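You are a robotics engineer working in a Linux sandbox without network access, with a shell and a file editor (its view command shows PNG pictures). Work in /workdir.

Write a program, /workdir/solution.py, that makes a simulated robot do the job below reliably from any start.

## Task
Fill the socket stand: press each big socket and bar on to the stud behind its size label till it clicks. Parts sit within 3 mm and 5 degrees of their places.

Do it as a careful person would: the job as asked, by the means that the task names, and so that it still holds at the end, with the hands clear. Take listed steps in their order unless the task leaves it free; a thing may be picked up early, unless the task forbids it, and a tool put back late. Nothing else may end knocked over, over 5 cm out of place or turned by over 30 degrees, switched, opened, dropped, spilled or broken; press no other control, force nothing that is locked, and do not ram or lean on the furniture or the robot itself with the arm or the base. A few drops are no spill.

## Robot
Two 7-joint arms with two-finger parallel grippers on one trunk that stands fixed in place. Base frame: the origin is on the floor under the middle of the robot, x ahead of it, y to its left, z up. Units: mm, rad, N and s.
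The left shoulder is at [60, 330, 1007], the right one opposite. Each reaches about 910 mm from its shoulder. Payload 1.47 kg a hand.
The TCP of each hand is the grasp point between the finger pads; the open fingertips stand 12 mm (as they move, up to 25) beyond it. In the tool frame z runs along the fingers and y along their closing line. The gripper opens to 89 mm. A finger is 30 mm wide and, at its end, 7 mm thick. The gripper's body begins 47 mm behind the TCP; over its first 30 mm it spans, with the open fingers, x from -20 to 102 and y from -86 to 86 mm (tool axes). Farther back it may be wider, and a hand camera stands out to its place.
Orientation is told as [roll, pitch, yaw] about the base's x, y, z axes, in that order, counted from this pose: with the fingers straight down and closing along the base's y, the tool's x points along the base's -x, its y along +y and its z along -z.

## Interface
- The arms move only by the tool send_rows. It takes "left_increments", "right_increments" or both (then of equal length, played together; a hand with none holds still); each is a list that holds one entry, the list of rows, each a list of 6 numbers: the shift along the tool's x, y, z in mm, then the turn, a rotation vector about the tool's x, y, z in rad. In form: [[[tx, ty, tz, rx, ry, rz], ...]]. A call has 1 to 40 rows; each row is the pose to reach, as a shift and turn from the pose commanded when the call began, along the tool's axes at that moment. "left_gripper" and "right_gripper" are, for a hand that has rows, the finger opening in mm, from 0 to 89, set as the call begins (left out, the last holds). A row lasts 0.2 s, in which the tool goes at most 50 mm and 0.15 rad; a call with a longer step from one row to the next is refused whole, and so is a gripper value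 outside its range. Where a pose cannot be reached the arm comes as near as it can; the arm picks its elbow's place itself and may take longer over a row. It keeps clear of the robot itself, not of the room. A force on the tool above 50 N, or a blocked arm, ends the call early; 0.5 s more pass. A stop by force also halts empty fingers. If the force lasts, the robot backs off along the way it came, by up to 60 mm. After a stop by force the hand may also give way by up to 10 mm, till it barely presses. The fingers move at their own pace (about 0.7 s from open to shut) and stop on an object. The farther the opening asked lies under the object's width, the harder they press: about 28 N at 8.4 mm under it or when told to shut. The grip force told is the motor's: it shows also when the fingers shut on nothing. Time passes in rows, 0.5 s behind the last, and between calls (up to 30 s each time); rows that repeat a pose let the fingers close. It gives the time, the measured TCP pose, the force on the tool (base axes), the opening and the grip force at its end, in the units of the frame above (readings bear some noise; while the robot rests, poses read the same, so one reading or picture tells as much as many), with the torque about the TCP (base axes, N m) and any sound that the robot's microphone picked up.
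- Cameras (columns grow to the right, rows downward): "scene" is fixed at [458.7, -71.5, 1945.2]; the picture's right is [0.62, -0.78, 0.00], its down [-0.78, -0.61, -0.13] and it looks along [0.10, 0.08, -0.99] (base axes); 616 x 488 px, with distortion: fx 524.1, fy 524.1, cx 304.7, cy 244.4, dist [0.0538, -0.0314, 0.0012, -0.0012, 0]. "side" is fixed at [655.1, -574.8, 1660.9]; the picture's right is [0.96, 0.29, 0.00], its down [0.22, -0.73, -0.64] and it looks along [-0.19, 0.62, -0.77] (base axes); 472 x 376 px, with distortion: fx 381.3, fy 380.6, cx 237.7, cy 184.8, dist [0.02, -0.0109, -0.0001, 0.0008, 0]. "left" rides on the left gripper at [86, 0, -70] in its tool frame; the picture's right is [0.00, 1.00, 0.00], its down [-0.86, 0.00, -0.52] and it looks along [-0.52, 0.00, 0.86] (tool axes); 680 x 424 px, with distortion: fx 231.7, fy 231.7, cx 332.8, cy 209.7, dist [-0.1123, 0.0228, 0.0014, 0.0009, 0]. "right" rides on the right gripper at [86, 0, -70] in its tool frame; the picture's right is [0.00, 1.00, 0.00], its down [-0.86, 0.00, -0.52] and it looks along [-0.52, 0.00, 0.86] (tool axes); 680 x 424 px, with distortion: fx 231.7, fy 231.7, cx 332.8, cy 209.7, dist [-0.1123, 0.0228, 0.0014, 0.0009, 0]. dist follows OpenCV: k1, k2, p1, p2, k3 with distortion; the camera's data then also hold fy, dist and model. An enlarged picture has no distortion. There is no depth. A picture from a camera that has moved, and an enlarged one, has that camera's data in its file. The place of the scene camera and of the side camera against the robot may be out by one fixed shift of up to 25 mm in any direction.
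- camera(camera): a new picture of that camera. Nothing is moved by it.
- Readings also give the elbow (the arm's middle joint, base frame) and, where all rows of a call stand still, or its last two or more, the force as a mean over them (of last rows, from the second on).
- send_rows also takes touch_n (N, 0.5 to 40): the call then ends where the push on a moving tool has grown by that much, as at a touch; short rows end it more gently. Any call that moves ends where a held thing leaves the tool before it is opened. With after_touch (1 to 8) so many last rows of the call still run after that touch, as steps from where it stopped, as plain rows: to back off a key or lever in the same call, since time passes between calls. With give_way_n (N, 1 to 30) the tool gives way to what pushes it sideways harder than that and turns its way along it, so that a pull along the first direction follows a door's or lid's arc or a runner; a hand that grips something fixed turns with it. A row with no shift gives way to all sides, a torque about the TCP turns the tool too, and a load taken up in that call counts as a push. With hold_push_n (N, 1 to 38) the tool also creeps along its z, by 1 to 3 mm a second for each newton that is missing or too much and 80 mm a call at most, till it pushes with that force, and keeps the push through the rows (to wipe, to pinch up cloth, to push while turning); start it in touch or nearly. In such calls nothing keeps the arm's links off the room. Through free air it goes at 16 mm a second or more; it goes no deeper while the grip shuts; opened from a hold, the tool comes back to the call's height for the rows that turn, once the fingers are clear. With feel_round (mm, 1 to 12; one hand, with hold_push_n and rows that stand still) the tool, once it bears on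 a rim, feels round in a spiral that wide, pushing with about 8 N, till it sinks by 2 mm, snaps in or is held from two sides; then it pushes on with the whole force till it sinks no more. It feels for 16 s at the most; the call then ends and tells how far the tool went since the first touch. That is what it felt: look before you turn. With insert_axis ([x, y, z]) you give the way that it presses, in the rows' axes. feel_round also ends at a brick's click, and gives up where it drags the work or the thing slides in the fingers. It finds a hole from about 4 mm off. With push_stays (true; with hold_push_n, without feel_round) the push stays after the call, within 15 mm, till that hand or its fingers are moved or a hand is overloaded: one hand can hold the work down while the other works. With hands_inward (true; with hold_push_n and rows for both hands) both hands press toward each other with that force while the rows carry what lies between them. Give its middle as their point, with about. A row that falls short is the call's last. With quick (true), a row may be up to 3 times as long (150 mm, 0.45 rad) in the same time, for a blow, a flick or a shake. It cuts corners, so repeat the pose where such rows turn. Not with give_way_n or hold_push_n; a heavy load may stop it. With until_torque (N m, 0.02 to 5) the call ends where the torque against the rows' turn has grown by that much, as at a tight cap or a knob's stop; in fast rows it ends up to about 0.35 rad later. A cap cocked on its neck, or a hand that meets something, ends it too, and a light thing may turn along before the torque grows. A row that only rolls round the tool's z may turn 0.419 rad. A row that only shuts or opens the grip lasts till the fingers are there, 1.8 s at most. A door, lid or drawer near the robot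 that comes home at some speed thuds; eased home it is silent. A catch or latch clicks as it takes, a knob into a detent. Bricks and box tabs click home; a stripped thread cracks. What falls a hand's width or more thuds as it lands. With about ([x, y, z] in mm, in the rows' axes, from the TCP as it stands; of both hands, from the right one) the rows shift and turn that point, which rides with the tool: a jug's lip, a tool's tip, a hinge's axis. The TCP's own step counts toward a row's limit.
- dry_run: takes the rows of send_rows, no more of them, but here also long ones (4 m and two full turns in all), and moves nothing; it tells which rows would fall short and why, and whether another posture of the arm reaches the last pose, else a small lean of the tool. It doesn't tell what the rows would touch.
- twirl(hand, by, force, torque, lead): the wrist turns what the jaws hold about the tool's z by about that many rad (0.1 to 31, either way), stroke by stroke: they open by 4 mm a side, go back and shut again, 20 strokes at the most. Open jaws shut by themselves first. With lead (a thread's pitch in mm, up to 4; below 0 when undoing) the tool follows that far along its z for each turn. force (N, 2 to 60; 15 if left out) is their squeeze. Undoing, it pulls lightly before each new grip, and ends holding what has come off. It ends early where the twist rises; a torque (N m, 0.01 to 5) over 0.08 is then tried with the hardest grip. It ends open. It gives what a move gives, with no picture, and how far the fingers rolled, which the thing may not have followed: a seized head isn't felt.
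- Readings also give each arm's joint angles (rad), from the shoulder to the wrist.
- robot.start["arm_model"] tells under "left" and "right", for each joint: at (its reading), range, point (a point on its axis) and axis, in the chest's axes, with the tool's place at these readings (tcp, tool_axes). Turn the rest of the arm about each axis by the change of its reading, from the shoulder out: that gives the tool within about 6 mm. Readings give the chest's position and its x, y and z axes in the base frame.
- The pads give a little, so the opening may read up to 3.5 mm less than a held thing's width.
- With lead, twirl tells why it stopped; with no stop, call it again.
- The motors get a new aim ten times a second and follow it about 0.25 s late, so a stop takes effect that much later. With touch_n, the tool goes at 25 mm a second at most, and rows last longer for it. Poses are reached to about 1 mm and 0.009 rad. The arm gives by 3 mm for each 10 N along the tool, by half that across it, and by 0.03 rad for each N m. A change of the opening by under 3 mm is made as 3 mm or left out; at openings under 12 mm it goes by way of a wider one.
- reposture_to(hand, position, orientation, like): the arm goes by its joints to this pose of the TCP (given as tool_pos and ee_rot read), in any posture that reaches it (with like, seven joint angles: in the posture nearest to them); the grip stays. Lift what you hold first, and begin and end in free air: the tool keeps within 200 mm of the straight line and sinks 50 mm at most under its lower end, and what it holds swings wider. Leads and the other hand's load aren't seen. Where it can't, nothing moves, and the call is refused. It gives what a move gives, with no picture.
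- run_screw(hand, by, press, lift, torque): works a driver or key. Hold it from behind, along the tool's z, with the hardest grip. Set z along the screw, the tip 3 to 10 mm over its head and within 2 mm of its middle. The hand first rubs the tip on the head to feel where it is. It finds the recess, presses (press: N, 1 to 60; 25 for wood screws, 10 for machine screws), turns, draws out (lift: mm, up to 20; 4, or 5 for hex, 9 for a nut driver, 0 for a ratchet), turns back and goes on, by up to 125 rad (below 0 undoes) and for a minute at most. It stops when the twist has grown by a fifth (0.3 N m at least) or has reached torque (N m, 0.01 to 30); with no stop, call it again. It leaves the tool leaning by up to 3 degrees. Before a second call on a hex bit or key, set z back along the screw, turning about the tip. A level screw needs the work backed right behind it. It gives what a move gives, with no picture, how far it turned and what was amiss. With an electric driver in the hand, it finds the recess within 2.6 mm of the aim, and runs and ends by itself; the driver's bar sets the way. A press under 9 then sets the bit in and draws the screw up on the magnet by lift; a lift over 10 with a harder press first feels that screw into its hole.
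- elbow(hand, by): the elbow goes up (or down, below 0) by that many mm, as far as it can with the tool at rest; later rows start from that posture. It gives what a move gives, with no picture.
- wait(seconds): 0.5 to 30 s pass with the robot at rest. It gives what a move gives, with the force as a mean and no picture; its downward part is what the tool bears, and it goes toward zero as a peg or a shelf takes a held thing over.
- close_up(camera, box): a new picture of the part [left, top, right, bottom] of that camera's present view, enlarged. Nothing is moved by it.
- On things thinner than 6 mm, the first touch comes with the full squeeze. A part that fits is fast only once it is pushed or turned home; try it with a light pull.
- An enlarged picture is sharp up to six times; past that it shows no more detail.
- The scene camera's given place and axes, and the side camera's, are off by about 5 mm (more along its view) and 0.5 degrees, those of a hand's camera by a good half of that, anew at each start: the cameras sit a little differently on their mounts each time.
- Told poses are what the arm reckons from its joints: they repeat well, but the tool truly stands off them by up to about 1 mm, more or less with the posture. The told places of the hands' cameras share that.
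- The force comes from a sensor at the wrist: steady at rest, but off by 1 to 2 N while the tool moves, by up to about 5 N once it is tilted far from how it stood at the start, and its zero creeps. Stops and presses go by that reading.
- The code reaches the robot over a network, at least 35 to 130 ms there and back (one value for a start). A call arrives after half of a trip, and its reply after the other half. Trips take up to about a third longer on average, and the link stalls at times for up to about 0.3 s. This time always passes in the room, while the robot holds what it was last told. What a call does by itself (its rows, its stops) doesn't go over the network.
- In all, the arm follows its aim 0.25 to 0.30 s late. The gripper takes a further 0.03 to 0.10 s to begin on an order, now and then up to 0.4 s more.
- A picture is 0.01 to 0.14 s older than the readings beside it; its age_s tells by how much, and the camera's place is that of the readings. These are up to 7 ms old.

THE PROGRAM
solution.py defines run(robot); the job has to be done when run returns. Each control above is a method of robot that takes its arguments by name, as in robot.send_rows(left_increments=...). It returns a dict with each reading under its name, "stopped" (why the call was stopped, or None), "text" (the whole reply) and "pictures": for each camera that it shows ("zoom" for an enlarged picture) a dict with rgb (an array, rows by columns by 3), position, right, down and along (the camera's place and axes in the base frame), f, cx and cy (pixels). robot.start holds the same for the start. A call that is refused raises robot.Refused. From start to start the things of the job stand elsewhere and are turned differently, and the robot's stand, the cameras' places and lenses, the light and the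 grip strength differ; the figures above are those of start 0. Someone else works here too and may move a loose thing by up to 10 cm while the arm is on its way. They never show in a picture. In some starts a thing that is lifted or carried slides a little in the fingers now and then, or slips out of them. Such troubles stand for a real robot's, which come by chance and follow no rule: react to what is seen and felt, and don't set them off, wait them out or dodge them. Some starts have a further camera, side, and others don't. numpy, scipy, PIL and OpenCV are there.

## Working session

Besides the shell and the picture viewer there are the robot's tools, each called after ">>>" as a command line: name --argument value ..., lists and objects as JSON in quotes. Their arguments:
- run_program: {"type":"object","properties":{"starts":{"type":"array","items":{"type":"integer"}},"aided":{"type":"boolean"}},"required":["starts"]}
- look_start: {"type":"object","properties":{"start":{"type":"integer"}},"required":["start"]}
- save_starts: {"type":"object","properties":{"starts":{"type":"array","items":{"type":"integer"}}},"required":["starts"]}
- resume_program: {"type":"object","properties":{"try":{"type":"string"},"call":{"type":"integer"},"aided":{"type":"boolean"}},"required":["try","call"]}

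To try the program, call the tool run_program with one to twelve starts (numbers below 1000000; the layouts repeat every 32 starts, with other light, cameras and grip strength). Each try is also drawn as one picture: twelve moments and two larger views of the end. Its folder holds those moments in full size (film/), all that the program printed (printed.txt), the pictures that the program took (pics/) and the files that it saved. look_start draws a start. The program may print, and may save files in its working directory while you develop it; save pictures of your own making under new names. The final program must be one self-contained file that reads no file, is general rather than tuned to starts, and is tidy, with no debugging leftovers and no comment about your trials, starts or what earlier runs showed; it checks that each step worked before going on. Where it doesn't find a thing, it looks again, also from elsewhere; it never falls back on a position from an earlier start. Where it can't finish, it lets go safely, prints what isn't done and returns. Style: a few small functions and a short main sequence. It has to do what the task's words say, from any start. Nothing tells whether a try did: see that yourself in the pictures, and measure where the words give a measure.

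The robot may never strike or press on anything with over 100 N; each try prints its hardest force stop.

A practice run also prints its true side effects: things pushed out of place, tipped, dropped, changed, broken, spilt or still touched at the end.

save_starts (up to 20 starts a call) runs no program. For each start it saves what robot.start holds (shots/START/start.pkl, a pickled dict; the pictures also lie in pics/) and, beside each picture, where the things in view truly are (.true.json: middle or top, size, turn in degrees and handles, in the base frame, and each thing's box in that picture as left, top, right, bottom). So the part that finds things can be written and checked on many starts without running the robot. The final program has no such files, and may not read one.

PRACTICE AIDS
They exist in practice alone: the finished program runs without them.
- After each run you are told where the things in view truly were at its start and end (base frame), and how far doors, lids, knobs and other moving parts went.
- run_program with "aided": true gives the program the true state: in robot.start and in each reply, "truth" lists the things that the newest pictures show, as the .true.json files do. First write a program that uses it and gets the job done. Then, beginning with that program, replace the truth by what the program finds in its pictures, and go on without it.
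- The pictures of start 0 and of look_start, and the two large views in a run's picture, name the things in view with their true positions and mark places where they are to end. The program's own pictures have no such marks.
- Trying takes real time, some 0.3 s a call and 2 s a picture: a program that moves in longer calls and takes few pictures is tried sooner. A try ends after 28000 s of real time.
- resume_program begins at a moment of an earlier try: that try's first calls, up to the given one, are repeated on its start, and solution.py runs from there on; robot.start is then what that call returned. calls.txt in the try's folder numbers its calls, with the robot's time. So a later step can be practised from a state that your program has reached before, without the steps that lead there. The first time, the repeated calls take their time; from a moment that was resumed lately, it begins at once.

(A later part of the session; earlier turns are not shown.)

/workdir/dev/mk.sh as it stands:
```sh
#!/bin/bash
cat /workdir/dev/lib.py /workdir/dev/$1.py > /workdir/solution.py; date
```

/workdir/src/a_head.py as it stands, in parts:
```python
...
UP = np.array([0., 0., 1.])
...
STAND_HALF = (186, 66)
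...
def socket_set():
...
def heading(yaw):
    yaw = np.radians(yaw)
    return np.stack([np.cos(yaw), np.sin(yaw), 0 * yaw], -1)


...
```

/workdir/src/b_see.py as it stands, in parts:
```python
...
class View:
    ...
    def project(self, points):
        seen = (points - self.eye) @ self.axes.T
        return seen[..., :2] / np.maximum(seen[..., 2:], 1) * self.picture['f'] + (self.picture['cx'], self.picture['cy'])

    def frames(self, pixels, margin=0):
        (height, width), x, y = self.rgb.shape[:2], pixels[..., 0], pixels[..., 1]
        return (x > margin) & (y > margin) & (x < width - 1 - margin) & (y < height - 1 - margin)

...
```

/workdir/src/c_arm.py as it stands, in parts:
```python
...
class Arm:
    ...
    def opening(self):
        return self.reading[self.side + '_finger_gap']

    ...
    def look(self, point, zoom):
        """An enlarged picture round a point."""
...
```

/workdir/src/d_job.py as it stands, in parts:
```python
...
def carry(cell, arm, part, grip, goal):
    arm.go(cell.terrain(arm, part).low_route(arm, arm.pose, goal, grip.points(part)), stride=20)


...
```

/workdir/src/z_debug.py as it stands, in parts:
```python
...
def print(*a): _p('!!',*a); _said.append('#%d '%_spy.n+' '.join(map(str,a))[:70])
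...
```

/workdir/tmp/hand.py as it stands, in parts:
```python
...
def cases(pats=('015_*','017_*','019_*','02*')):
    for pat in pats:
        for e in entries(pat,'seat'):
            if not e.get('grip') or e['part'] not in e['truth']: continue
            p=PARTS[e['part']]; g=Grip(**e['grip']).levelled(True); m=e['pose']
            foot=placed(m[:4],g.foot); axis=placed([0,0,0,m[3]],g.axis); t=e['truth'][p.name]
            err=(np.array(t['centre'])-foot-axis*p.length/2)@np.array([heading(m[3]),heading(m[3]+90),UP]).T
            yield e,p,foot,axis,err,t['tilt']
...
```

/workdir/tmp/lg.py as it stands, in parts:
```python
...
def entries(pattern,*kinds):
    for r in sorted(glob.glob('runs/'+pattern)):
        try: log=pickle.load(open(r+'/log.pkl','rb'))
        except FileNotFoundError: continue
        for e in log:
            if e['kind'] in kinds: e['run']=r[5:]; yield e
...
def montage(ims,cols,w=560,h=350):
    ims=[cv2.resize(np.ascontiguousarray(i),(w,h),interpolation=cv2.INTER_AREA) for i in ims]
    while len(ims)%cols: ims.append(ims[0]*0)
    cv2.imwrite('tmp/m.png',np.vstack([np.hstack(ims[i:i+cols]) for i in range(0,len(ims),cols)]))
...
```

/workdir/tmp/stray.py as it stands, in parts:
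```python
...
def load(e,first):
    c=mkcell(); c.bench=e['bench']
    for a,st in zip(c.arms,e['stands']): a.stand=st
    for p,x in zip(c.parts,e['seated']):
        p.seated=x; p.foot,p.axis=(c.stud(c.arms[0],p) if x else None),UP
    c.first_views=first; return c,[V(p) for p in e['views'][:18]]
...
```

```bash
cd /workdir; sed -n 331,800p src/d_job.py; cat src/z_debug.py
```

```text
    for way in ways:
        way.grasp = arm.unwound(way.grasp)
        way.cost += rate(arm, terrain, way.grasp[None], hand_points(Grip.of(part, way.grasp).width(part) + spare(part)))[0]
    return ways


def upright_ways(cell, arm, terrain, part):
    grasps = arm.unwound(upright_grasps(part))
    costs = rate(arm, terrain, grasps, hand_points(2 * part.radius + spare(part))) + (grasps[:, 4] / 16) ** 2
    grasps, costs = grasps[np.isfinite(costs)], costs[np.isfinite(costs)]
    ways = [Way(cost + 10 + 3 * part.relays, arm, grasp, 'stand') for cost, grasp in zip(costs, grasps)]
    if ways and not part.astray:
        homes = np.vstack([stud_poses(arm, arm.stand, part, Grip.of(part, grasp)) for grasp in grasps])
        costs = costs.repeat(4) + rate(arm, terrain, homes, hand_points(2 * part.radius + LET_GO_BY))
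        ways += [Way(cost, arm, grasp, 'seat', home) for cost, grasp, home in zip(costs, grasps.repeat(4, 0), homes)]
    return ways


def plan(cell, part):
    """The cheapest way to take a part one step on; dear ones are taken only after it has had to wait."""
    terrains = {arm: cell.terrain(arm, part) for arm in cell.arms}
    ways = [way for arm in cell.arms for way in (upright_ways if part.upright else lying_ways)(cell, arm, terrains[arm], part)
            if way.cost < 12 + 8 * part.setbacks]
    for _ in range(12):
        if not ways:
            break
        best = min(ways, key=lambda way: way.cost)
        arm, grip = best.arm, Grip.of(part, best.grasp).levelled(best.step != 'lay')
        if best.goal is None:
            best.goal = bench_pose(cell, arm, terrains[arm], part, grip)
        if best.goal is not None:
            cell.make_room(arm)
            route = terrains[arm].low_route(arm, best.grasp, best.goal, grip.points(part))
            if arm.reaches(np.vstack([raised(best.grasp, HOVER), best.grasp, route[:-2:3], route[-2:]])):
                return best
        ways = [way for way in ways if (way.arm, way.step) != (arm, best.step) or np.abs(way.grasp - best.grasp)[3:].max() > 8]
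    raise Blocked(f'no clear way to take {part.name}')


# ---------------------------------------------------------------- handling

def aim(arm, part):
    """Checks from just above a part that it is still there; gives how far off it stands."""
    view = arm.look(part.foot + part.axis * part.length / 2, 2.5)
    if part.upright:
        seen = sightings([view], part, around(part, part, arm.stand[2], 6, 2), (1.5, 1, .8, .7, .7, .7), 1)
        if seen and seen[0][0] > .18:
            return seen[0][2] - part.foot
    elif not view.like('bench', core(part, part.foot, part.axis)[None]).mean() > .6:
        return np.zeros(3)
    raise Setback(f'{part.name} is gone')


def pick(cell, arm, part, grasp):
    """Closes the fingers on a part and gives how it sits in them."""
    width = Grip.of(part, grasp).width(part)
    cell.travel(arm, raised(grasp, HOVER), width + spare(part))
    off = np.zeros(3) if part.astray else aim(arm, part)
    grasp, part.foot = grasp + np.r_[off, 0, 0], part.foot + off
    arm.settle()
    arm.go(raised(grasp, HOVER - 10))
    if arm.move(grasp, stride=5, touch_n=5) and arm.pose[2] > grasp[2] + 3:
        raise Setback(f'the fingers met something over {part.name}')
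    arm.set_gap(0)
    if not -4.5 - 2 * (part.radius - part.top_radius) < arm.opening() - width < 2 + 3 * part.astray:
        raise Setback(f'the fingers did not close on {part.name}')
    grip = Grip.of(part, np.r_[arm.measured()[:4], grasp[4]])
    grip.foot[1] = -grip.axis[1] * part.length / 2
    return grip


def carry(cell, arm, part, grip, goal):
    arm.go(cell.terrain(arm, part).low_route(arm, arm.pose, goal, grip.points(part)), stride=20)


def let_go(arm, by):
    arm.set_gap(arm.opening() + by)
    arm.go(raised(arm.pose, HOVER))


def set_down(cell, arm, part, grip, goal):
    carry(cell, arm, part, grip, raised(goal, 25))
    arm.move(raised(goal, -15), stride=2, touch_n=3)
    turn = Rotation.from_euler('z', goal[3], degrees=True)
    part.foot, part.axis, part.astray = goal[:3] + turn.apply(grip.foot), turn.apply(grip.axis), False
    let_go(arm, 12)


def push(arm, zero, force, lowest):
    """Presses down step by step, giving way sideways, until a click, that force or that height."""
    for _ in range(20):
        if arm.clicked or arm.force()[2] - zero[2] > force or arm.measured()[2] < lowest:
            break
        arm.move(arm.pose + np.r_[.3 * (arm.force() - zero)[:2], -2.5, 0, 0], stride=1.5)


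def relax(arm):
    arm.move(raised(arm.pose, arm.measured()[2] - arm.pose[2]))


def enter(arm, pose):
    """Lowers the part towards this pose with less force than would slide it in the fingers; gives the height left.

    A part that hangs on the stud's chamfer is turned to and fro until its square drops in.
    """
    arm.go([raised(arm.pose, pose[2] + 22 - arm.pose[2]), raised(pose, 22)])
    zero = arm.force()
    arm.move(pose, stride=2, touch_n=3)
    push(arm, zero, 7.5, pose[2])
    for turn in (4, -4, 8, -8, 0):
        if not arm.clicked and HANGS[0] < arm.measured()[2] - pose[2] < HANGS[1]:
            arm.go(np.r_[arm.pose[:3], pose[3] + turn, pose[4]])
            push(arm, zero, 7.5, pose[2])
    return arm.measured()[2] - pose[2], zero


def engage(arm, home):
    """Gets the part over its stud, trying near by where it rests on the top, and pushes as hard as the grip holds."""
    spots = [np.r_[home[:3] + x * heading(home[3]) + y * heading(home[3] + 90), home[3] + turn, home[4]]
             for x, y, turn in PROBES]
    heights = []
    for spot in spots:
        height, zero = enter(arm, spot)
        heights.append(height)
        if arm.clicked or height < max(HANGS[1], max(heights) - 5):
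            break
    else:
        height, zero = enter(arm, spots[np.argmin(heights)])
        if height > np.median(heights) - 2.5:
            return False
    push(arm, zero, 21, arm.measured()[2] - min(height + 2, 10))
    relax(arm)
    return True


def press(arm, part, top):
    """Presses on the rim of a part that stands on its stud, with the fingertips; gives whether it is home."""
    edge = tool_axes(arm.pose) @ (-15 * np.sign(round(arm.pose[4] / 10)), 0, 25)
    home = np.r_[top - edge, arm.pose[3:]]
    arm.set_gap(max(2 * part.rim - 9, 3))
    arm.settle()
    arm.go(raised(home, 15))
    zero = arm.force()
    arm.move(raised(home, -4), stride=2, touch_n=3)
    push(arm, zero, 32, home[2] - 4)
    solid = arm.force()[2] - zero[2] > 30 and abs(arm.measured()[2] - home[2]) < 1.5
    relax(arm)
    arm.move(raised(home, 15), gap=2 * part.radius + LET_GO_BY)
    return arm.clicked or solid


def seat(cell, arm, part, grip, home):
    before = arm.look(part.foot, 1.7)
    carry(cell, arm, part, grip, raised(home, 35))
    view = arm.look(cell.stud(arm, part) + 25 * UP, 1.7)
    sunk, sure = slide(before, view, part)
    if not -3 < sunk < 8:
        raise Setback(f'{part.name} has slid in the fingers')
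    stand = sight_stand(cell, arm, [view], 0)
    grip = replace(grip, foot=grip.foot - max(sunk, 0) * UP)
    home = min(stud_poses(arm, stand, part, grip), key=lambda pose: abs(pose[3] - home[3]))
    arm.settle()
    arm.clicked = False
    if not engage(arm, home):
        arm.go(raised(arm.pose, 25), stride=5)
        raise Setback(f'{part.name} does not go on its stud')
    let_go(arm, LET_GO_BY)
    part.seated = arm.clicked or press(arm, part, placed(stand, [*part.stud, SEAT_Z + part.length]))
    if not part.seated:
        raise Setback(f'{part.name} did not click')


def advance(cell, part):
    """Takes a part one step on: on to its stud if it can be, else upright or to a better place."""
    if not part.astray:
        part = inspect(cell, part)
    way = plan(cell, part)
    grip = pick(cell, way.arm, part, way.grasp)
    try:
        (seat if way.step == 'seat' else set_down)(cell, way.arm, part, grip.levelled(way.step != 'lay'), way.goal)
    except Setback:
        if way.arm.holding():
            goal = bench_pose(cell, way.arm, cell.terrain(way.arm, part), part, grip)
            set_down(cell, way.arm, part, grip, way.grasp if goal is None else goal)
        raise
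    part.relays = part.relays + 1 if part.upright == (grip.axis[2] > .7) else 0


def let_all_go(cell):
    for arm in cell.arms:
        if arm.holding():
            arm.move(raised(arm.pose, cell.bench + 25 - arm.pose[2]), stride=5, touch_n=3)
        if arm.gap == 0:
            arm.set_gap(max(arm.opening() + LET_GO_BY, 30))
    cell.make_room()


def fill(cell):
    """Works through the parts that are known, small ones first, until a setback calls for a new look at the bench."""
    while known := [part for part in cell.waiting() if part.foot is not None and part.setbacks < 8 and part.relays < 5]:
        part = min(known, key=lambda part: part.length // 50 + .3 * (part.setbacks + part.waited) - 4 * part.astray - .1 * part.upright)
        try:
            advance(cell, part)
        except Blocked:
            part.setbacks += 1
            part.waited += 1
        except Setback:
            part.setbacks += 1
            raise


def work(cell):
    if cell.first_views is None:
        find_stand(cell)
    survey(cell)
    fill(cell)


def run(robot):
    cell, fruitless = Cell(robot), 0
    while cell.waiting() and fruitless < 6:
        left = len(cell.waiting())
        for step in (work, let_all_go):
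            try:
                step(cell)
            except (Setback, robot.Refused) as trouble:
                print(trouble)
        fruitless = fruitless + 1 if len(cell.waiting()) == left else 0
    print('Not on their studs:', [part.name for part in cell.waiting()] or 'none')


# ---- development logging
import pickle as _pk, time as _tm, traceback as _tb, builtins as _bi, sys as _sys
np.set_printoptions(precision=1,suppress=True,linewidth=200)
_NAMES=['short ten','short twelve','short thirteen','short fourteen','short fifteen','short seventeen','short nineteen','short twenty-two','deep thirteen','deep seventeen','deep nineteen','deep twenty-one','deep twenty-four','short half-inch bar','long half-inch bar']
_SHORT=dict(zip(_NAMES,[p.name for p in socket_set()])); _SHORT['socket stand']='stand'
_lines=[]; _said=[]
def _p(*a): _lines.append(' '.join(map(str,a)))
def print(*a): _p('!!',*a); _said.append('#%d '%_spy.n+' '.join(map(str,a))[:70])
class _Spy:
    def __init__(s,r): s._r=r; s.start=r.start; s.Refused=r.Refused; s.n=0; s.pics=0; s.clock=0; s.truth={}; s.fresh=set(); s.verbose=False; s.held=None; s.note(r.start); s.lowelbow=2000; s.grip=None
    def note(s,rep):
        if rep.get('truth'): s.fresh=set()
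        for t in rep.get('truth') or []:
            n=_SHORT.get(t['name'].replace(' millimetre socket',''),t['name']); o=s.truth.get(n)
            if o is not None and n!=s.held and (np.linalg.norm(np.subtract(o['centre'],t['centre']))>(1.5 if n=='stand' else 4)): _p('   [truth] %s moved %s -> %s tilt %s yaw %s->%s (call %d)'%(n,o['centre'],t['centre'],t['tilt'],o['yaw'],t['yaw'],s.n))
            s.truth[n]=t; s.fresh.add(n)
    def __getattr__(s,name):
        f=getattr(s._r,name)
        def g(**kw):
            rep=f(**kw); s.n+=1; s.clock=rep.get('clock',s.clock); s.note(rep); s.last=rep
            if name in('close_up','camera'): s.pics+=1
            side='left' if 'left_increments' in kw else 'right'
            if name=='send_rows':
                s.lowelbow=min(s.lowelbow,rep[side+'_elbow'][2])
                if s.verbose or rep.get('heard') or (rep['stopped'] and ('touch_n' not in kw or 'held' in rep['stopped'])): _p('      #%d'%s.n,np.array(rep[side+'_tool_pos']),'F',np.array(rep[side+'_contact_force']),'gap',rep[side+'_finger_gap'],str(rep['stopped'] or '')[:170],rep.get('heard') or '')
                if 'short' in rep['text']: _p('      #%d SHORT'%s.n,[l[:200] for l in rep['text'].split('\n') if 'short' in l],rep[side+'_joint angles'])
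            elif rep.get('heard'): _p('      #%d heard'%s.n,rep['heard'])
            if name=='dry_run' and 'every row is in reach' not in rep['text']: _p('      dry:',rep['text'].strip()[:260].replace('\n',' '))
            return rep
        return g
_spy=None; _log=[]; _cell=[]
def _wrap(name,before=None,after=None,owner=None):
    f=getattr(owner,name) if owner else globals().get(name)
    if f is None: return
    def g(*a,**k):
        if before: before(*a,**k)
        r=f(*a,**k)
        if after: after(r,*a,**k)
        return r
    if owner: setattr(owner,name,g)
    else: globals()[name]=g
def _tr(part):
    t=_spy.truth.get(part.name)
    if t is None or part.foot is None: return ''
    return 'err %s yaw %.1f tilt %s'%(part.foot+part.axis*part.length/2-t['centre'],wrap(part.yaw-t['yaw'],90),t['tilt'])
def _pack(v):
    p={k:x for k,x in v.picture.items() if k!='rgb'}; p['jpg']=cv2.imencode('.png',v.picture['rgb'])[1]; p['mount']=getattr(v,'mount_',np.zeros(6)); p['wood']=getattr(v,'wood_',WOOD); return p
def _looked(v,arm,point,zoom):
    v.mount_=arm.mount.copy(); v.wood_=arm.wood; who=_sys._getframe(2).f_code.co_name
    if who not in('sweep',): _log.append(dict(kind=who,n=_spy.n,view=_pack(v),side=arm.side,stand=arm.stand,pose=arm.measured(),part=_spy.held,truth=dict(_spy.truth),fresh=set(_spy.fresh),grip=_spy.grip,bench=_cell[0].bench,gap=arm.opening()))
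_wrap('look',after=_looked,owner=Arm)
_wrap('__init__',after=lambda r,c,robot:_cell.append(c),owner=Cell)
def _surveyed(r,cell,views):
    _p('survey #%d t=%.0f:'%(_spy.n,_spy.clock),' '.join(p.name+('?' if p.foot is None else '(ASTRAY)' if p.astray else '' if p.upright else '(L)')+';' for p in cell.waiting()))
    for p in cell.waiting():
        t=_spy.truth.get(p.name)
        if t and p.foot is None: _p('   SURVEY MISS',p.name,t['centre'],t['tilt'])
        elif t and np.linalg.norm(p.foot+p.axis*p.length/2-t['centre'])>5: _p('   SURVEY BAD',p.name,_tr(p))
    _log.append(dict(kind='survey',n=_spy.n,views=[_pack(v) for v in views],stands=[a.stand for a in cell.arms],bench=cell.bench,truth=dict(_spy.truth),seated=[p.seated for p in cell.parts]))
    h=cell.terrain(cell.arms[0]).heights; cv2.imwrite('map%d.png'%_spy.n,np.clip(h*2.,0,255).astype(np.uint8)[::-1,::-1])
_wrap('survey',before=lambda cell:setattr(_spy,'held',None))
_wrap('find_stand',after=lambda r,cell,*a:_p('stand',[a.stand for a in cell.arms],'mounts',[a.mount for a in cell.arms],'wood',[a.wood for a in cell.arms]))
_wrap('map_bench',after=_surveyed)
def _insp(cell,part): _p('== %s #%d t=%.0f'%(part.name,_spy.n,_spy.clock),'ASTRAY %s %s %s'%(part.foot,part.axis*100,_tr(part)) if part.astray else ''); _spy.held=None
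def _insp2(r,cell,part): _p('   seen',r.name,r.foot,'' if r.upright else 'lying %.0f'%azimuth(r.axis),_tr(r))
_wrap('inspect',after=_insp2); _wrap('advance',before=_insp)
def _J(arm): return 'J'+str(np.array(arm.reading[arm.side+'_joint angles']))
def _inhand(arm):
    t=_spy.truth.get(_spy.held); m=arm.measured(); g=_spy.grip; part=[p for p in _cell[0].parts if p.name==_spy.held][0]
    if not t: return ''
    c=placed(m[:4],g['foot']+g['axis']*part.length/2)
    return 'INHAND %s t%s y%d'%((np.array(t['centre'])-c)@np.array([heading(m[3]),heading(m[3]+90),UP]).T,t['tilt'],wrap(t['yaw']-m[3]-g['turn'],90).round())
_wrap('plan',after=lambda r,*a:_p('   plan',r.arm.side,r.grasp,'->',r.goal,r.step,'cost %.0f'%r.cost))
def _picked(r,cell,arm,part,g): _spy.held=part.name; _spy.grip=dict(r.__dict__); _p('   picked #%d gap'%_spy.n,arm.opening(),'off',arm.measured()-arm.pose,_inhand(arm),_J(arm))
_wrap('pick',after=_picked)
def _slid(r,b,a,part): _p('   slide',np.array(r[:1]),'%.2f'%r[1]); _log.append(dict(kind='slide',n=_spy.n,foot=part.foot,part=part.name,r=r))
_wrap('slide',after=_slid)
_wrap('sight_stand',after=lambda r,cell,arm,views,reach:_p('   stand',r-arm.stand,'labels',len(find_labels(views[0],cell.parts,arm.stand,4)),'off',arm.measured()-arm.pose,len(views)==1 and _inhand(arm),_J(arm)))
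def _miss(arm):
    t=_spy.truth.get(_spy.held); st=_spy.truth.get('stand'); part=[p for p in _cell[0].parts if p.name==_spy.held][0]
    if not t: return ''
    e=np.array(t['centre'])-placed([*st['centre'][:2],900,arm.stand[3]],[*part.stud,SEAT_Z+part.length/2]); m=arm.pose
    return 'TRUE %s t%s y%d'%(e@np.array([heading(m[3]),heading(m[3]+90),UP]).T,t['tilt'],wrap(t['yaw']-arm.stand[3],90).round())
_wrap('enter',after=lambda r,arm,pose:_p('   enter h %.1f'%r[0],'F',arm.force()-r[1],arm.clicked,_miss(arm)))
_wrap('push',before=lambda *a:setattr(_spy,'verbose',True),after=lambda *a:setattr(_spy,'verbose',False))
_wrap('engage',after=lambda r,arm,home:_p('   ENGAGED',_spy.held,r,'click',arm.clicked,'pitch %.0f depth %.1f'%(home[4],arm.measured()[2]-home[2]),_miss(arm)))
_wrap('press',before=lambda arm,part,top:_p('   before press',_miss(arm)),after=lambda r,arm,part,top:(_p('   PRESSED',part.name,r,'click',arm.clicked,_miss(arm)),_said.append('press %s %s'%(part.name,arm.clicked))))
_wrap('let_go',before=lambda arm,by:_p('   let go F',arm.force(),arm.measured(),_J(arm)))
_wrap('lift_elbow',before=lambda arm:abs(arm.joints()[2])>.8 and _p('   elbow',arm.side,_J(arm),arm.pose),after=lambda r,arm:abs(arm.joints()[2])>.7 and _p('   elbow ->',_J(arm)),owner=Arm)
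_wrap('cramped',after=lambda r,arm:r and _p('   cramped',arm.side,_J(arm)),owner=Arm)
_plan=plan
def plan(cell,part):
    try: return _plan(cell,part)
    except Blocked: _p('   BLOCKED',part.name); _said.append('B '+part.name); raise
_run=run
def run(robot):
    global _spy
    _spy=_Spy(robot); t0=_tm.process_time()
    try: _run(_spy)
    except Exception: _p(_tb.format_exc()); _said.append('CRASH '+_tb.format_exc()[-200:])
    if _spy.truth:
        _spy.held=None; _spy.camera(camera='scene'); st=_spy.truth['stand']; yaw=_cell[0].arms[0].stand[3]; fr=[*st['centre'][:2],900,yaw+wrap(st['yaw']-yaw,180)]; bad=[]
        for p in socket_set():
            t=_spy.truth[p.name]; e=np.array(t['centre'])-placed(fr,[*p.stud,SEAT_Z+p.length/2])
            if np.hypot(*e[:2])>3.5 or abs(e[2])>1.1 or t['tilt']>2: bad.append('%s %s t%s'%(p.name,e.round(),t['tilt']))
        _said.append('VERDICT '+('ALL SEATED' if not bad else '; '.join(bad)))
    _said.append('calls %d pics %d clock %.0f cpu %.0f elbow %.0f MB %d'%(_spy.n,_spy.pics,_spy.clock,_tm.process_time()-t0,_spy.lowelbow,__import__('resource').getrusage(0).ru_maxrss/1024))
    _bi.print(' | '.join(_said[-12:])); open('dbg.txt','w').write('\n'.join(_lines+_said[-2:])+'\n')
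    _pk.dump(_log,open('log.pkl','wb'))
```

```bash
cd /workdir; cat tmp/stray.py; echo ------; cat tmp/off.py; echo ------; cat tmp/lg.py; echo ------; cat tmp/blk.py; echo ------; cat tmp/exp_drop.py; echo -----; cat mk.sh; ls runs | tr '\n' ' '
```

```text
import sys; sys.path.insert(0,'tmp'); from lg import *
import off
def V(p): return View(unpack(p),p['mount'],p.get('wood',WOOD))
def load(e,first):
    c=mkcell(); c.bench=e['bench']
    for a,st in zip(c.arms,e['stands']): a.stand=st
    for p,x in zip(c.parts,e['seated']):
        p.seated=x; p.foot,p.axis=(c.stud(c.arms[0],p) if x else None),UP
    c.first_views=first; return c,[V(p) for p in e['views'][:18]]
def draw(v,p,f,a,im,col):
    for s in (0,p.length): cv2.circle(im,tuple(np.int32(v.project(f+s*a))),3,col,-1 if s==0 else 1)
    cv2.line(im,tuple(np.int32(v.project(f))),tuple(np.int32(v.project(f+p.length*a))),col,1)
if __name__=='__main__':
  ims=[]
  for pat in sys.argv[1:]:
    pat,*ns=pat.split(':'); first={}
    for e in entries(pat,'survey'):
        if e['run'] not in first: first[e['run']]=[V(p) for p in e['views'][:18]]; continue
        if ns and str(e['n']) not in ns: continue
        c,views=load(e,first[e['run']]); t0=time.time()
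        off.find_on_bench(c,views); rec=[]; orig=off.assign
        def spy(cell,found,astray): rec.extend(found); orig(cell,found,astray)
        miss=c.missing(); off.assign=spy
        if miss: off.find_astray(c,views)
        off.assign=orig
        for p in c.waiting():
            t=e['truth'].get(p.name)
            if p not in miss:
                if t and np.linalg.norm(p.foot+p.axis*p.length/2-t['centre'])>5: print(e['run'],e['n'],p.name,'BENCH BAD',p.foot,t['centre'])
                continue
            mine=sorted([r for r in rec if r[1] is p],key=lambda r:-r[0])
            print(e['run'],e['n'],p.name,t and (t['centre'],t['tilt'],t['yaw']),'%.0fs'%(time.time()-t0),'GOT' if p.foot is not None else 'MISS',' | '.join('%.2f %s t%.0f h%.0f'%(s,(f+a*p.length/2-(t['centre'] if t else 0)).round(),np.degrees(np.arccos(a[2])),azimuth(a)) for s,_,f,a in mine[:3]),flush=True)
            if t:
                cen=np.array(t['centre'],float)
                for v in sorted(views,key=lambda v:np.linalg.norm(v.eye[:2]-cen[:2]))[:2]:
                    im=v.picture['rgb'][...,::-1].copy()
                    if mine: draw(v,p,*mine[0][2:],im,(0,0,255))
                    x,y=np.int32(v.project(cen)); im=cv2.copyMakeBorder(im,400,400,400,400,0)[y+325:y+475,x+300:x+500].copy()
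                    if im.size: cv2.putText(im,'%s %s'%(e['run'][4:].replace('start',''),p.name),(2,12),0,.4,(0,255,255),1); ims.append(im)
  if ims: montage(ims[:24],min(6,len(ims)),240,180)
------
import sys,pickle,time,types
sys.path.insert(0,'.')
exec(''.join(open('src/%s.py'%n).read() for n in ('a_head','b_see','c_arm','d_job')))
np.set_printoptions(precision=1,suppress=True,linewidth=200)
NAMES=['short ten','short twelve','short thirteen','short fourteen','short fifteen','short seventeen','short nineteen','short twenty-two','deep thirteen','deep seventeen','deep nineteen','deep twenty-one','deep twenty-four','short half-inch bar','long half-inch bar']
def unpack(p): return dict(p,rgb=cv2.imdecode(p['jpg'],1))
def mkcell():
    r=types.SimpleNamespace(start=pickle.load(open('shots/0/start.pkl','rb'))); c=Cell(r); c.make_room=lambda a=None:None
    for a in c.arms: a.reaches=lambda g:True; a.pose=a.rest.copy()
    return c
if __name__=='__main__':
  for s in map(int,sys.argv[1:]):
    d=pickle.load(open('runs/011_start%d/data.pkl'%s,'rb')); c=mkcell()
    for a in c.arms: a.stand=d['stand_'+a.side]-[0,0,12,0]
    [p.update(rgb=p['rgb'][:int(p['cy']+.15*p['f'])]) for p in d['survey']]; t0=time.time()
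    survey(c,[View(p,d['mount_'+p['side']]) for p in d['survey']]); print('survey',time.time()-t0,[p.name for p in c.parts if p.foot is None])
    t0=time.time(); h=c.terrain(c.arms[0]).heights; print('terrain',time.time()-t0); cv2.imwrite('tmp/a.png',np.dstack([np.clip(h*2.,0,255).astype(np.uint8)]*2+[c.bare*60+h])[::-1,::-1])
    for p,n in zip(c.parts,NAMES): p.yaw=d['truth'][n]['yaw']
    for _ in range(40):
        if not c.waiting(): break
        p=min(c.waiting(),key=lambda part:(part.setbacks,part.length//50,not part.upright)); t0=time.time()
        try: arm,g,grip,goal,on=plan(c,p,12+8*p.setbacks)
        except Blocked as e: print(e); p.setbacks+=1; continue
        print('%8s'%p.name,' ' if p.upright else 'L',arm.side,g,goal,on,'%.1fs'%(time.time()-t0))
        if on: p.seated=True
        else:
            turn=Rotation.from_euler('z',goal[3],degrees=True); p.foot,p.axis=goal[:3]+turn.apply(grip.foot),turn.apply(grip.axis); p.relays+=1; p.yaw=goal[3]+grip.turn
------
import sys; sys.path.insert(0,'tmp'); from off import *
import glob
def entries(pattern,*kinds):
    for r in sorted(glob.glob('runs/'+pattern)):
        try: log=pickle.load(open(r+'/log.pkl','rb'))
        except FileNotFoundError: continue
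        for e in log:
            if e['kind'] in kinds: e['run']=r[5:]; yield e
def view(e): return View(unpack(e['view']),e['view']['mount'],e['view'].get('wood',WOOD))
def montage(ims,cols,w=560,h=350):
    ims=[cv2.resize(np.ascontiguousarray(i),(w,h),interpolation=cv2.INTER_AREA) for i in ims]
    while len(ims)%cols: ims.append(ims[0]*0)
    cv2.imwrite('tmp/m.png',np.vstack([np.hstack(ims[i:i+cols]) for i in range(0,len(ims),cols)]))
def shown(e):
    im=unpack(e['view'])['rgb'][...,::-1].copy(); cv2.putText(im,'%s #%d %s'%(e['run'],e['n'],e['part']),(4,18),0,.6,(0,255,255),2); return im
PARTS={p.name:p for p in socket_set()}
------
import sys; sys.path.insert(0,'tmp'); from stray import *
for pat in sys.argv[1:]:
    pat,n,name=pat.split(':')
    for e in entries(pat,'survey'):
        if str(e['n'])!=n: continue
        c,views=load(e,None); off.find_on_bench(c,views); off.map_bench(c,views); p=[p for p in c.parts if p.name==name][0]; print(pat,name,p.foot,p.axis*100,e['truth'][name]['centre'])
        for arm in c.arms:
            T=c.terrain(arm,p)
            for w in sorted((lying_ways if not p.upright else upright_ways)(c,arm,T,p),key=lambda w:np.linalg.norm(arm.wrist(w.grasp)-arm.shoulder))[:5]:
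                print('  ',arm.side,w.step,w.grasp,'cost %.1f strain %.1f span %.0f'%(w.cost,arm.strain(w.grasp),np.linalg.norm(arm.wrist(w.grasp)-arm.shoulder)),T.crowding(arm,w.grasp[None],hand_points(Grip.of(p,w.grasp).width(p)+7)))
        p.setbacks=p.waited=5
        try: w=plan(c,p); print('  PLAN',w.step,w.grasp,w.goal,w.cost)
        except Blocked: print('  blocked')
------

_rng=None; _dropped={}
_carry=carry
def carry(cell,arm,part,grip,goal):
    global _rng
    if _rng is None: _rng=np.random.default_rng(int(abs(arm.stand[0])*100)); _dropped['at']=int(_rng.integers(3)); _dropped['n']=0
    if _sys._getframe(1).f_code.co_name=='seat' and part.name not in _dropped:
        _dropped[part.name]=False; _dropped['n']+=1
        if _dropped['n']%3==_dropped['at']:
            route=cell.terrain(arm,part).route(arm,arm.pose,goal,grip.points(part)); way=np.linspace(route[0],route[1],100)
            way=way[on_stand(cell,way[:,:3])]; at=way[_rng.integers(len(way))]
            arm.go([route[0],at],stride=20); _p('   DROP',part.name,at); arm.move(at,gap=arm.opening()+10); _dropped[part.name]=True
            raise Setback('dropped '+part.name)
    _carry(cell,arm,part,grip,goal)
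if not globals().get('_RESCUE'):
  def find_astray(cell,views): pass
  def survey(cell):
    views=[v for arm in cell.arms[::-1] for v in sweep(cell,arm,(0,0))]; _spy.held=None; cell.first_views=cell.first_views or views
    for part in cell.parts: part.foot,part.axis=cell.stud(cell.arms[0],part) if part.seated else None,UP
    find_on_bench(cell,views); map_bench(cell,views)
    for part in cell.waiting():
        c=np.array(_spy.truth[part.name]['centre'])
        if _dropped.get(part.name) and (on_stand(cell,c) or part.foot is None):
            part.foot=None; t=_spy.truth[part.name]
            cv2.circle(cell.clutter,np.int32(c[:2]-CORNER)[::-1].tolist(),int(part.length/2*np.sin(np.radians(t['tilt']))+5+part.radius*(t['tilt']<30)),int(t['foot_top_z'][1]-900),-1)
            if part.setbacks<50:
                part.setbacks=50; arm=min(cell.arms,key=lambda arm:np.linalg.norm(arm.shoulder-c)); cell.make_room(arm); _spy.held=part.name
                _p('   STRAY',part.name,(c-arm.stand[:3])@np.array([heading(arm.stand[3]),heading(arm.stand[3]+90),UP]).T,t['tilt'])
                for turn in (180,60,-60,0):
                    eye=c+(100*heading(arm.bearing(c)+turn) if turn else 0)+270*UP
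                    arm.go(eye_poses([eye],[arm.bearing(eye)],30-15*np.cos(np.radians(turn)))[0],gap=89); arm.look(c,3.2)
                _spy.held=None
    if all(p.foot is None or p.setbacks>=8 for p in cell.waiting()): raise KeyError('done')
-----
#!/bin/sh
cd /workdir; cat src/a_head.py src/b_see.py src/c_arm.py src/d_job.py > solution.py
[ "$1" = final ] || cat src/z_debug.py $1 >> solution.py
python3 -m py_compile solution.py && wc -l solution.py
003_start10 004_start0 005_start0 006_start0 007_start0 008_start0 009_start0 010_start1 010_start13 010_start2 010_start24 010_start4 010_start5 011_start10 011_start16 011_start19 011_start2 011_start24 011_start28 011_start4 011_start6 012_start0 012_start4 013_start0 013_start2 013_start4 013_start7 014_start7 015_start1 015_start2 015_start3 015_start4 015_start5 015_start7 016_start0 017_start10 017_start11 017_start3 017_start5 017_start8 017_start9 018_start12 018_start13 018_start14 018_start15 018_start16 018_start17 019_start1 019_start11 019_start2 019_start5 019_start7 019_start9 020_start11 020_start12 020_start18 020_start19 020_start2 020_start5 
```

```bash
cd /workdir; ./mk.sh; cat tmp/plan32.py; time python3 tmp/blk.py "020_start12:1354:13 deep"; df -h /workdir | tail -1; du -sh runs
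```

```text
1366 solution.py
import sys,json,glob; sys.path.insert(0,'tmp'); from off import *
def truth(s):
    seen={}
    for f in glob.glob('shots/%d/pics/*.true.json'%s):
        for t in json.load(open(f))['things']: seen[t['name'].replace(' millimetre socket','')]=t
    return seen
def setup(s):
    T=truth(s); c=mkcell(); st=T['socket stand']
    for a in c.arms:
        a.stand=np.r_[st['centre'][:2],900,st['yaw']]
        a.reaches=(lambda a:lambda g:np.isfinite(a.strain(g[-1:])).all() and (np.linalg.norm(a.wrist(np.vstack([np.linspace(p,q,10) for p,q in zip(g,g[1:])]))-a.shoulder,axis=1)<648).all())(a)
    c.ground=[outline(a.stand,STAND_HALF)[:,:2]]; c.clutter=np.zeros(MAP_SIZE,np.uint8)
    for p,n in zip(c.parts,NAMES):
        t=T[n]; p.axis=UP if t['tilt']<45 else heading(t['yaw']); p.foot=np.array(t['centre'])-p.axis*p.length/2; p.yaw=t['yaw']; c.ground.append(core(p,p.foot,p.axis)[:,:2])
    top=cv2.fillConvexPoly(np.zeros(MAP_SIZE,np.uint8),cv2.convexHull(np.int32(np.vstack(c.ground)-CORNER)[:,::-1].copy()),1); c.room=distances(cv2.dilate(top,disc(35)))-16
    return c
if __name__=='__main__':
  import off
  verbose=len(sys.argv)==2
  for s in map(int,sys.argv[1:]):
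    c=setup(s); line=[]; t0=time.time(); rng=np.random.default_rng(s); n=[0]
    def advance(c,p):
        try: w=plan(c,p)
        except Blocked: line.append('B:'+p.name); raise
        g,goal=w.grasp,w.goal; grip=Grip.of(p,g).levelled(w.step!='lay'); n[0]+=1
        if verbose: print('%8s'%p.name,' ' if p.upright else 'L',w.arm.side,g,goal,w.step,w.cost)
        if w.step=='seat':
            p.seated=True
            if abs(g[4])>=20: line.append('%s@%d'%(p.name,g[4]))
        else:
            turn=Rotation.from_euler('z',goal[3],degrees=True); was=p.upright; p.foot,p.axis=goal[:3]+turn.apply(grip.foot),turn.apply(grip.axis); p.relays=p.relays+1 if was==p.upright else 0; p.yaw=goal[3]+grip.turn+(0 if was else rng.uniform(0,90))
            line.append(('relay ' if was else 'up%d '%g[4] if p.upright else 'lay%d '%wrap(g[3]-azimuth(p.axis)-g[3]+goal[3]).round())+p.name)
    off.advance=advance; off.fill(c)
    print(s,n[0],'%.0fs'%(time.time()-t0),', '.join(line),'LEFT '+str([p.name for p in c.waiting()]) if c.waiting() else '',flush=True)
020_start12 13 deep [ 807.2 -127.1  899.8] [  0.   0. 100.] [807.0, -129.0, 938.0]
   right stand [ 807.2 -127.1  977.8   15.    30. ] cost 14.0 strain 0.1 span 603 [0.]
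   right seat [ 807.2 -127.1  977.8   15.    30. ] cost inf strain 0.1 span 603 [0.]
   right seat [ 807.2 -127.1  977.8   15.    30. ] cost inf strain 0.1 span 603 [0.]
   right seat [ 807.2 -127.1  977.8   15.    30. ] cost inf strain 0.1 span 603 [0.]
   right seat [ 807.2 -127.1  977.8   15.    30. ] cost inf strain 0.1 span 603 [0.]
  PLAN stand [ 807.2 -127.1  977.8   15.    30. ] [ 580.  -180.   977.8   20.    30. ] 14.047446101128664
/dev/vda        252G  7.1G   75G   9% /
5.6G	runs
real	0m4.554s
user	0m4.420s
sys	0m0.400s
```

```bash
cd /workdir; python3 - <<'E'
import re
s=open('src/d_job.py').read()
s=s.replace("""    before = arm.look(part.foot, 1.7)
    carry(""","""    before, opening = arm.look(part.foot, 1.7), arm.opening()
    carry(""")
s=s.replace("""    if not -3 < sunk < 8:
""","""    if not -3 < sunk < 8 or sure < .38 or abs(arm.opening() - opening) > 1.3:
""")
open('src/d_job.py','w').write(s)
E
./mk.sh; (python3 tmp/plan32.py $(seq 0 31) > tmp/plan32.out 2>&1 &) ; python3 - <<'E'
import sys; sys.path.insert(0,'tmp'); from lg import *
rows=[]
for e in entries('0[12]*','survey'):
    st=e['stands'][0]
    if 'stand' not in e['truth']: continue
    for p,seated in zip(socket_set(),e['seated']):
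        t=e['truth'].get(p.name)
        if seated or not t: continue
        rel=(np.array(t['centre'])-st[:3])@np.array([heading(st[3]),heading(st[3]+90),UP]).T
        if rel[2]>-50 and ((abs(rel[:2])<np.array(STAND_HALF)+8).all() or 8<t['tilt']<84 or t['tilt']>96):
            rows.append((e['run'],e['n'],p.name,rel.round(),t['tilt'],len(e['views']),sum(e['seated'])))
last=set()
for r in rows:
    k=(r[0],r[2],tuple((r[3]/4).round()))
    print(*r,'' if k in last else 'NEW'); last.add(k)
E
```

```text
1366 solution.pyTraceback (most recent call last):
  File "<stdin>", line 4, in <module>
KeyError: 'stands'
```

```bash
cd /workdir; cat > tmp/list_strays.py <<'E'
import sys; sys.path.insert(0,'tmp'); from lg import *
rows=[]
for e in entries(sys.argv[1],'survey'):
    if 'stands' not in e or 'stand' not in e['truth']: continue
    st=e['stands'][0]
    for p,seated in zip(socket_set(),e['seated']):
        t=e['truth'].get(p.name)
        if seated or not t: continue
        rel=(np.array(t['centre'])-st[:3])@np.array([heading(st[3]),heading(st[3]+90),UP]).T
        if rel[2]>-50 and ((abs(rel[:2])<np.array(STAND_HALF)+8).all() or 8<t['tilt']<84 or t['tilt']>96):
            rows.append((e['run'],e['n'],p.name,rel.round(),t['tilt'],len(e['views']),sum(e['seated'])))
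last=set()
for r in rows:
    k=(r[0],r[2],tuple((r[3]/4).round()))
    if k not in last: print(*r)
    last.add(k)
E
python3 tmp/list_strays.py '0[12]*'
```

```text
013_start7 255 19 [-75. -62.  31.] 0 18 4
015_start1 538 bar 125 [150.  40.  84.] 0 18 13
015_start2 536 21 deep [-35.  11.  38.] 85 18 8
015_start2 685 bar 125 [152.  40.  84.] 0 18 9
015_start2 762 21 deep [-35.  11.  37.] 87 18 10
015_start5 824 bar 75 [98. 42. 59.] 0 18 13
015_start7 601 bar 75 [102.  40.  60.] 0 18 11
015_start7 674 bar 125 [152.  40.  85.] 0 18 11
018_start13 334 22 [-42.  14.  27.] 90 18 4
018_start14 211 14 [-25.  15.  22.] 90 18 1
018_start14 326 22 [71. 14. 28.] 82 18 3
018_start14 530 19 [133. -22.  39.] 0 18 5
018_start14 642 19 deep [-76.  39.  58.] 3 18 7
018_start14 795 22 [74. 12. 28.] 82 18 9
018_start14 795 bar 75 [196.  -5.  17.] 108 18 9
018_start15 382 22 [112. -29.  78.] 0 18 4
018_start15 586 22 [ 78. -27.  48.] 89 18 5
018_start15 1195 22 [ 77. -28.  47.] 81 18 10
018_start16 170 14 [149.   0.  23.] 90 18 2
018_start16 283 22 [36.  6. 31.] 105 18 4
018_start16 648 17 deep [-124.   45.   55.] 0 18 9
019_start11 618 13 deep [-215.   32.   16.] 83 18 7
019_start2 907 bar 125 [184.   4.  21.] 94 36 13
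020_start12 535 14 [-48.   4.  25.] 99 36 4
020_start12 897 bar 75 [100.  43.  60.] 0 36 9
020_start2 711 bar 75 [65. 82. 18.] 80 18 12
```

```bash
cd /workdir; cat > tmp/cases.py <<'E'
import sys; sys.path.insert(0,'tmp'); from stray import *
CASES='013_start7:255:19,015_start2:536:21 deep,018_start13:334:22,018_start14:211:14,018_start14:326:22,018_start14:530:19,018_start14:642:19 deep,018_start14:795:bar 75,018_start15:382:22,018_start15:586:22,018_start16:170:14,018_start16:283:22,018_start16:648:17 deep,019_start11:618:13 deep,019_start2:907:bar 125,020_start12:535:14,020_start12:897:bar 75,020_start2:711:bar 75'.split(',')
if __name__=='__main__':
    out=[]
    for run in sorted({c.split(':')[0] for c in CASES}):
        es=[e for e in entries(run,'survey')]
        for c in CASES:
            r,n,name=c.split(':')
            if r==run:
                e=[e for e in es if e['n']==int(n)][0]
                out.append(dict(case=c,name=name,e=e,first=es[0]))
    pickle.dump(out,open('tmp/cases.pkl','wb'))
E
python3 tmp/cases.py; ls -la tmp/cases.pkl; python3 - <<'E'
import sys; sys.path.insert(0,'tmp'); from stray import *
cs=pickle.load(open('tmp/cases.pkl','rb')); ims=[]
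for k in cs:
    e=k['e']; cen=np.array(e['truth'][k['name']]['centre'],float); views=[V(p) for p in e['views'][:18]]
    for v in sorted(views,key=lambda v:np.linalg.norm(v.eye[:2]-cen[:2]))[:2]:
        im=v.rgb[...,::-1].copy(); x,y=np.int32(v.project(cen)); im=cv2.copyMakeBorder(im,400,400,400,400,0)[y+325:y+475,x+300:x+500].copy()
        cv2.putText(im,k['case'][4:].replace('start',''),(2,12),0,.4,(0,255,255),1); ims.append(im)
montage(ims,6,300,225)
E
```

```text
-rw-r--r-- 1 agent agent 213486795 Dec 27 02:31 tmp/cases.pkl
```

View /workdir/tmp/m.png

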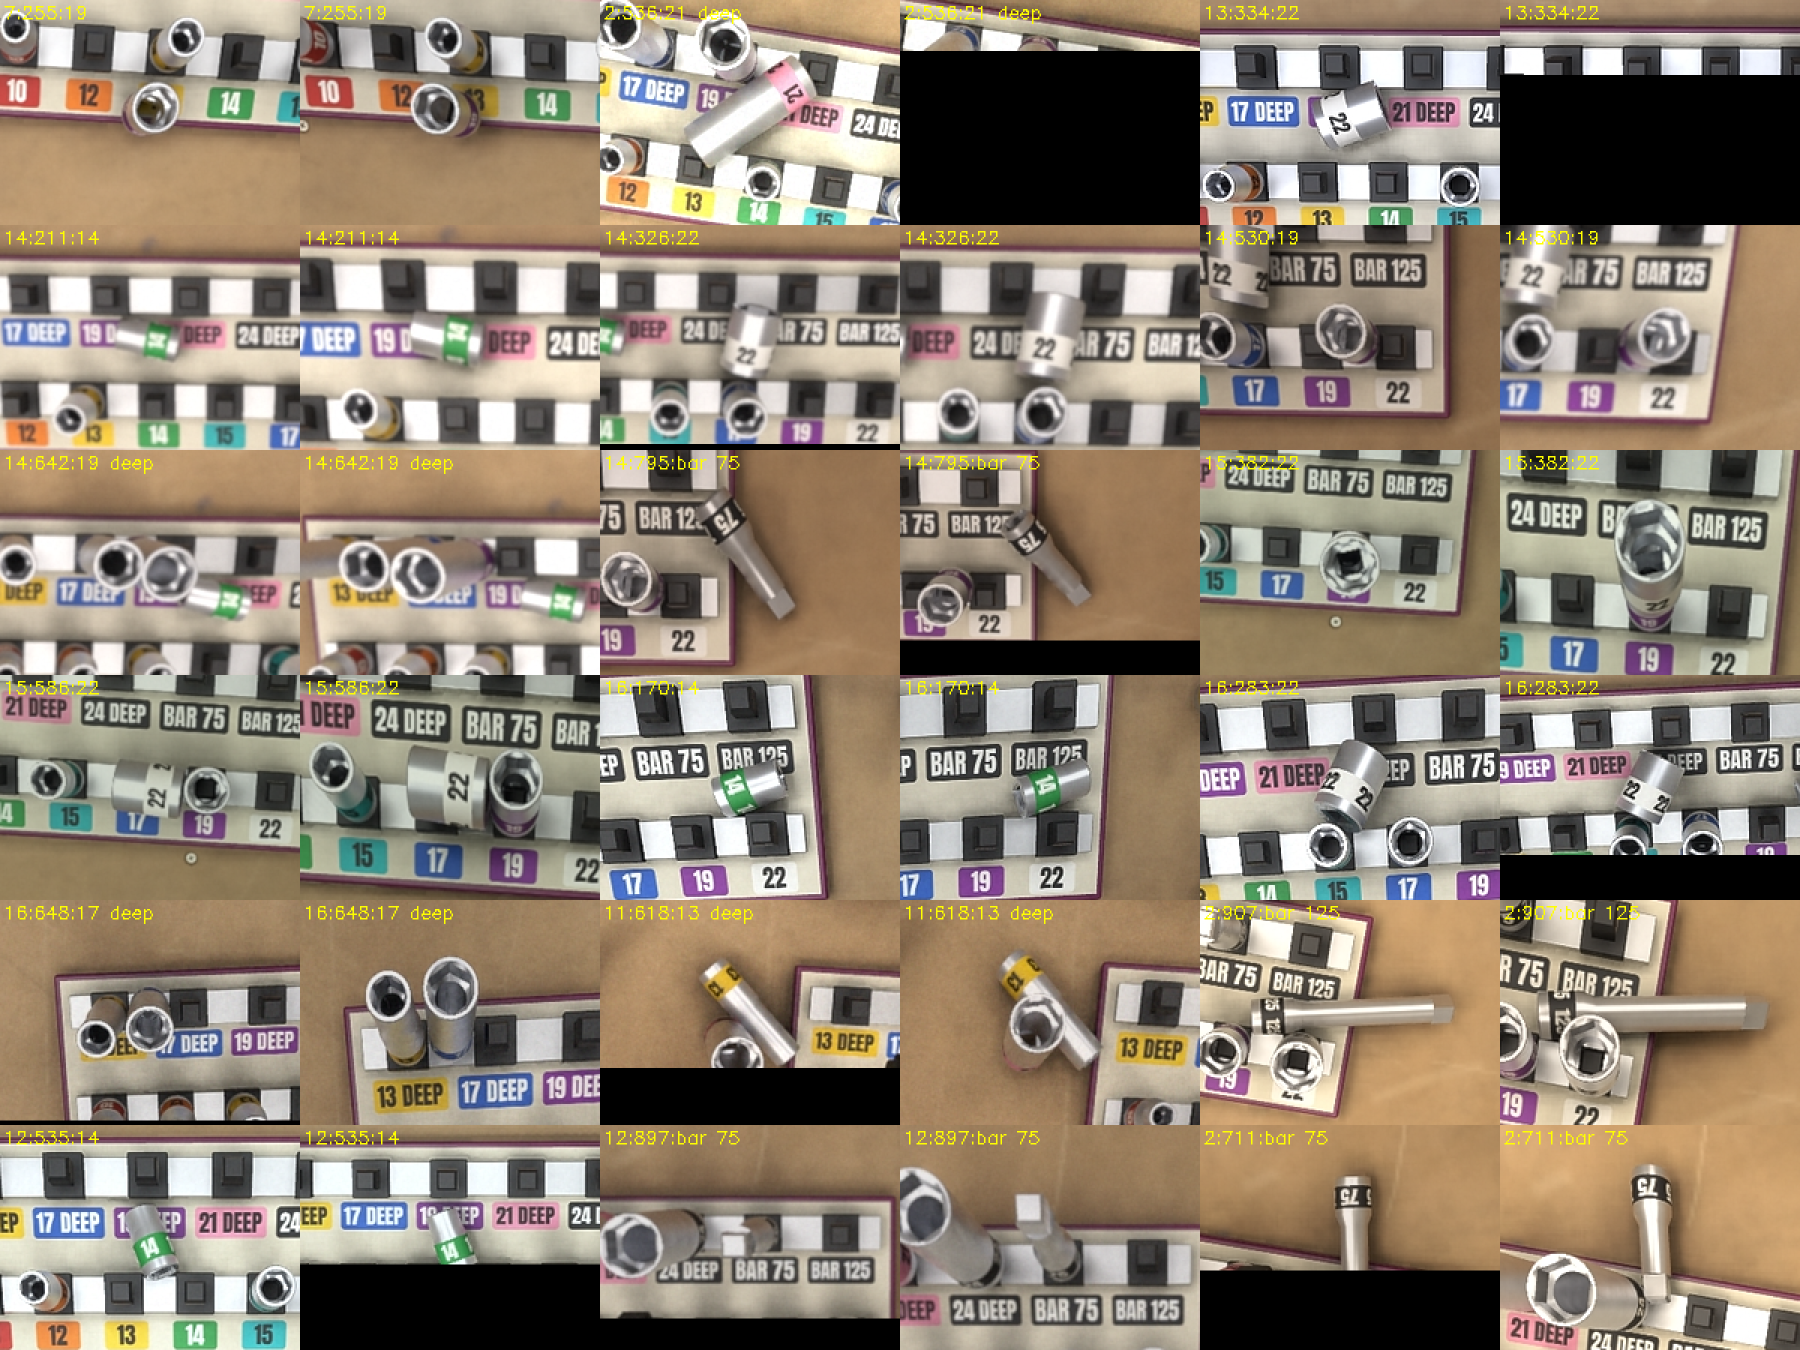

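```bash
cd /workdir; cat > tmp/diffs.py <<'E'
import sys; sys.path.insert(0,'tmp'); from stray import *
cs=pickle.load(open('tmp/cases.pkl','rb')); ims=[]
for k in [cs[i] for i in map(int,sys.argv[1:])]:
    e=k['e']; cen=np.array(e['truth'][k['name']]['centre'],float); views=[V(p) for p in e['views'][:18]]; first=[V(p) for p in k['first']['views'][:18]]
    st=e['stands'][0]
    idx=[i for i in np.argsort([np.linalg.norm(v.eye[:2]-cen[:2]) for v in views]) if views[i].frames(views[i].project(cen),30)]
    print(k['case'],len(idx),[ (views[i].eye-cen).round() for i in idx],views[0].rgb.shape,views[0].picture['f'], [np.abs(views[i].eye-first[i].eye).max().round(1) for i in idx])
    for i in idx[:3]:
        v,f=views[i],first[i]
        a=np.log(np.float32(v.rgb)+20); b=np.log(np.float32(f.rgb)+20); d=cv2.GaussianBlur(a-b,None,.8); d-=np.median(d,(0,1))
        x,y=np.int32(v.project(cen))
        for im in (v.rgb[...,::-1],np.uint8(np.clip(128+d[...,::-1]*250,0,255))):
            ims.append(cv2.copyMakeBorder(np.ascontiguousarray(im),400,400,400,400,0)[y+325:y+475,x+300:x+500].copy())
montage(ims,6,300,225)
E
python3 tmp/diffs.py 1 2 3 6 10 14
```

```text
015_start2:536:21 deep 6 [array([ -5., -15., 308.]), array([-135.,  -15.,  309.]), array([ -5., 165., 309.]), array([  -9., -194.,  299.]), array([-134.,  166.,  308.]), array([-139., -194.,  300.])] (423, 680, 3) 339.3 [np.float64(0.9), np.float64(1.3), np.float64(0.9), np.float64(1.0), np.float64(1.1), np.float64(1.5)]
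018_start13:334:22 6 [array([-22., -61., 311.]), array([-23., 119., 311.]), array([-153.,  -60.,  312.]), array([-153.,  120.,  312.]), array([ -20., -234.,  314.]), array([-150., -235.,  314.])] (423, 680, 3) 339.3 [np.float64(1.0), np.float64(1.0), np.float64(0.4), np.float64(0.7), np.float64(2.9), np.float64(2.8)]
018_start14:211:14 6 [array([ 49., -49., 314.]), array([-80., -49., 313.]), array([ 49., 130., 313.]), array([-81., 131., 313.]), array([  53., -226.,  320.]), array([ -78., -225.,  318.])] (423, 680, 3) 339.3 [np.float64(1.3), np.float64(1.4), np.float64(1.4), np.float64(0.4), np.float64(0.9), np.float64(1.0)]
018_start14:642:19 deep 4 [array([ 24.,  79., 277.]), array([  23., -101.,  277.]), array([-106.,   79.,  278.]), array([-105., -100.,  277.])] (423, 680, 3) 339.3 [np.float64(1.2), np.float64(2.0), np.float64(1.5), np.float64(1.7)]
018_start16:170:14 7 [array([-48., -84., 317.]), array([-48.,  96., 317.]), array([ 82., -84., 317.]), array([ 82.,  95., 317.]), array([ -46., -265.,  317.]), array([  82., -264.,  317.]), array([ 81., 276., 317.])] (423, 680, 3) 339.3 [np.float64(1.0), np.float64(1.6), np.float64(1.1), np.float64(1.7), np.float64(1.8), np.float64(1.4), np.float64(1.4)]
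019_start2:907:bar 125 6 [array([ 32.,  20., 316.]), array([-98.,  21., 316.]), array([  32., -159.,  315.]), array([ -98., -159.,  316.]), array([ 35., 200., 325.]), array([-96., 200., 325.])] (423, 680, 3) 339.3 [np.float64(2.4), np.float64(0.2), np.float64(0.5), np.float64(0.7), np.float64(0.4), np.float64(1.3)]
```

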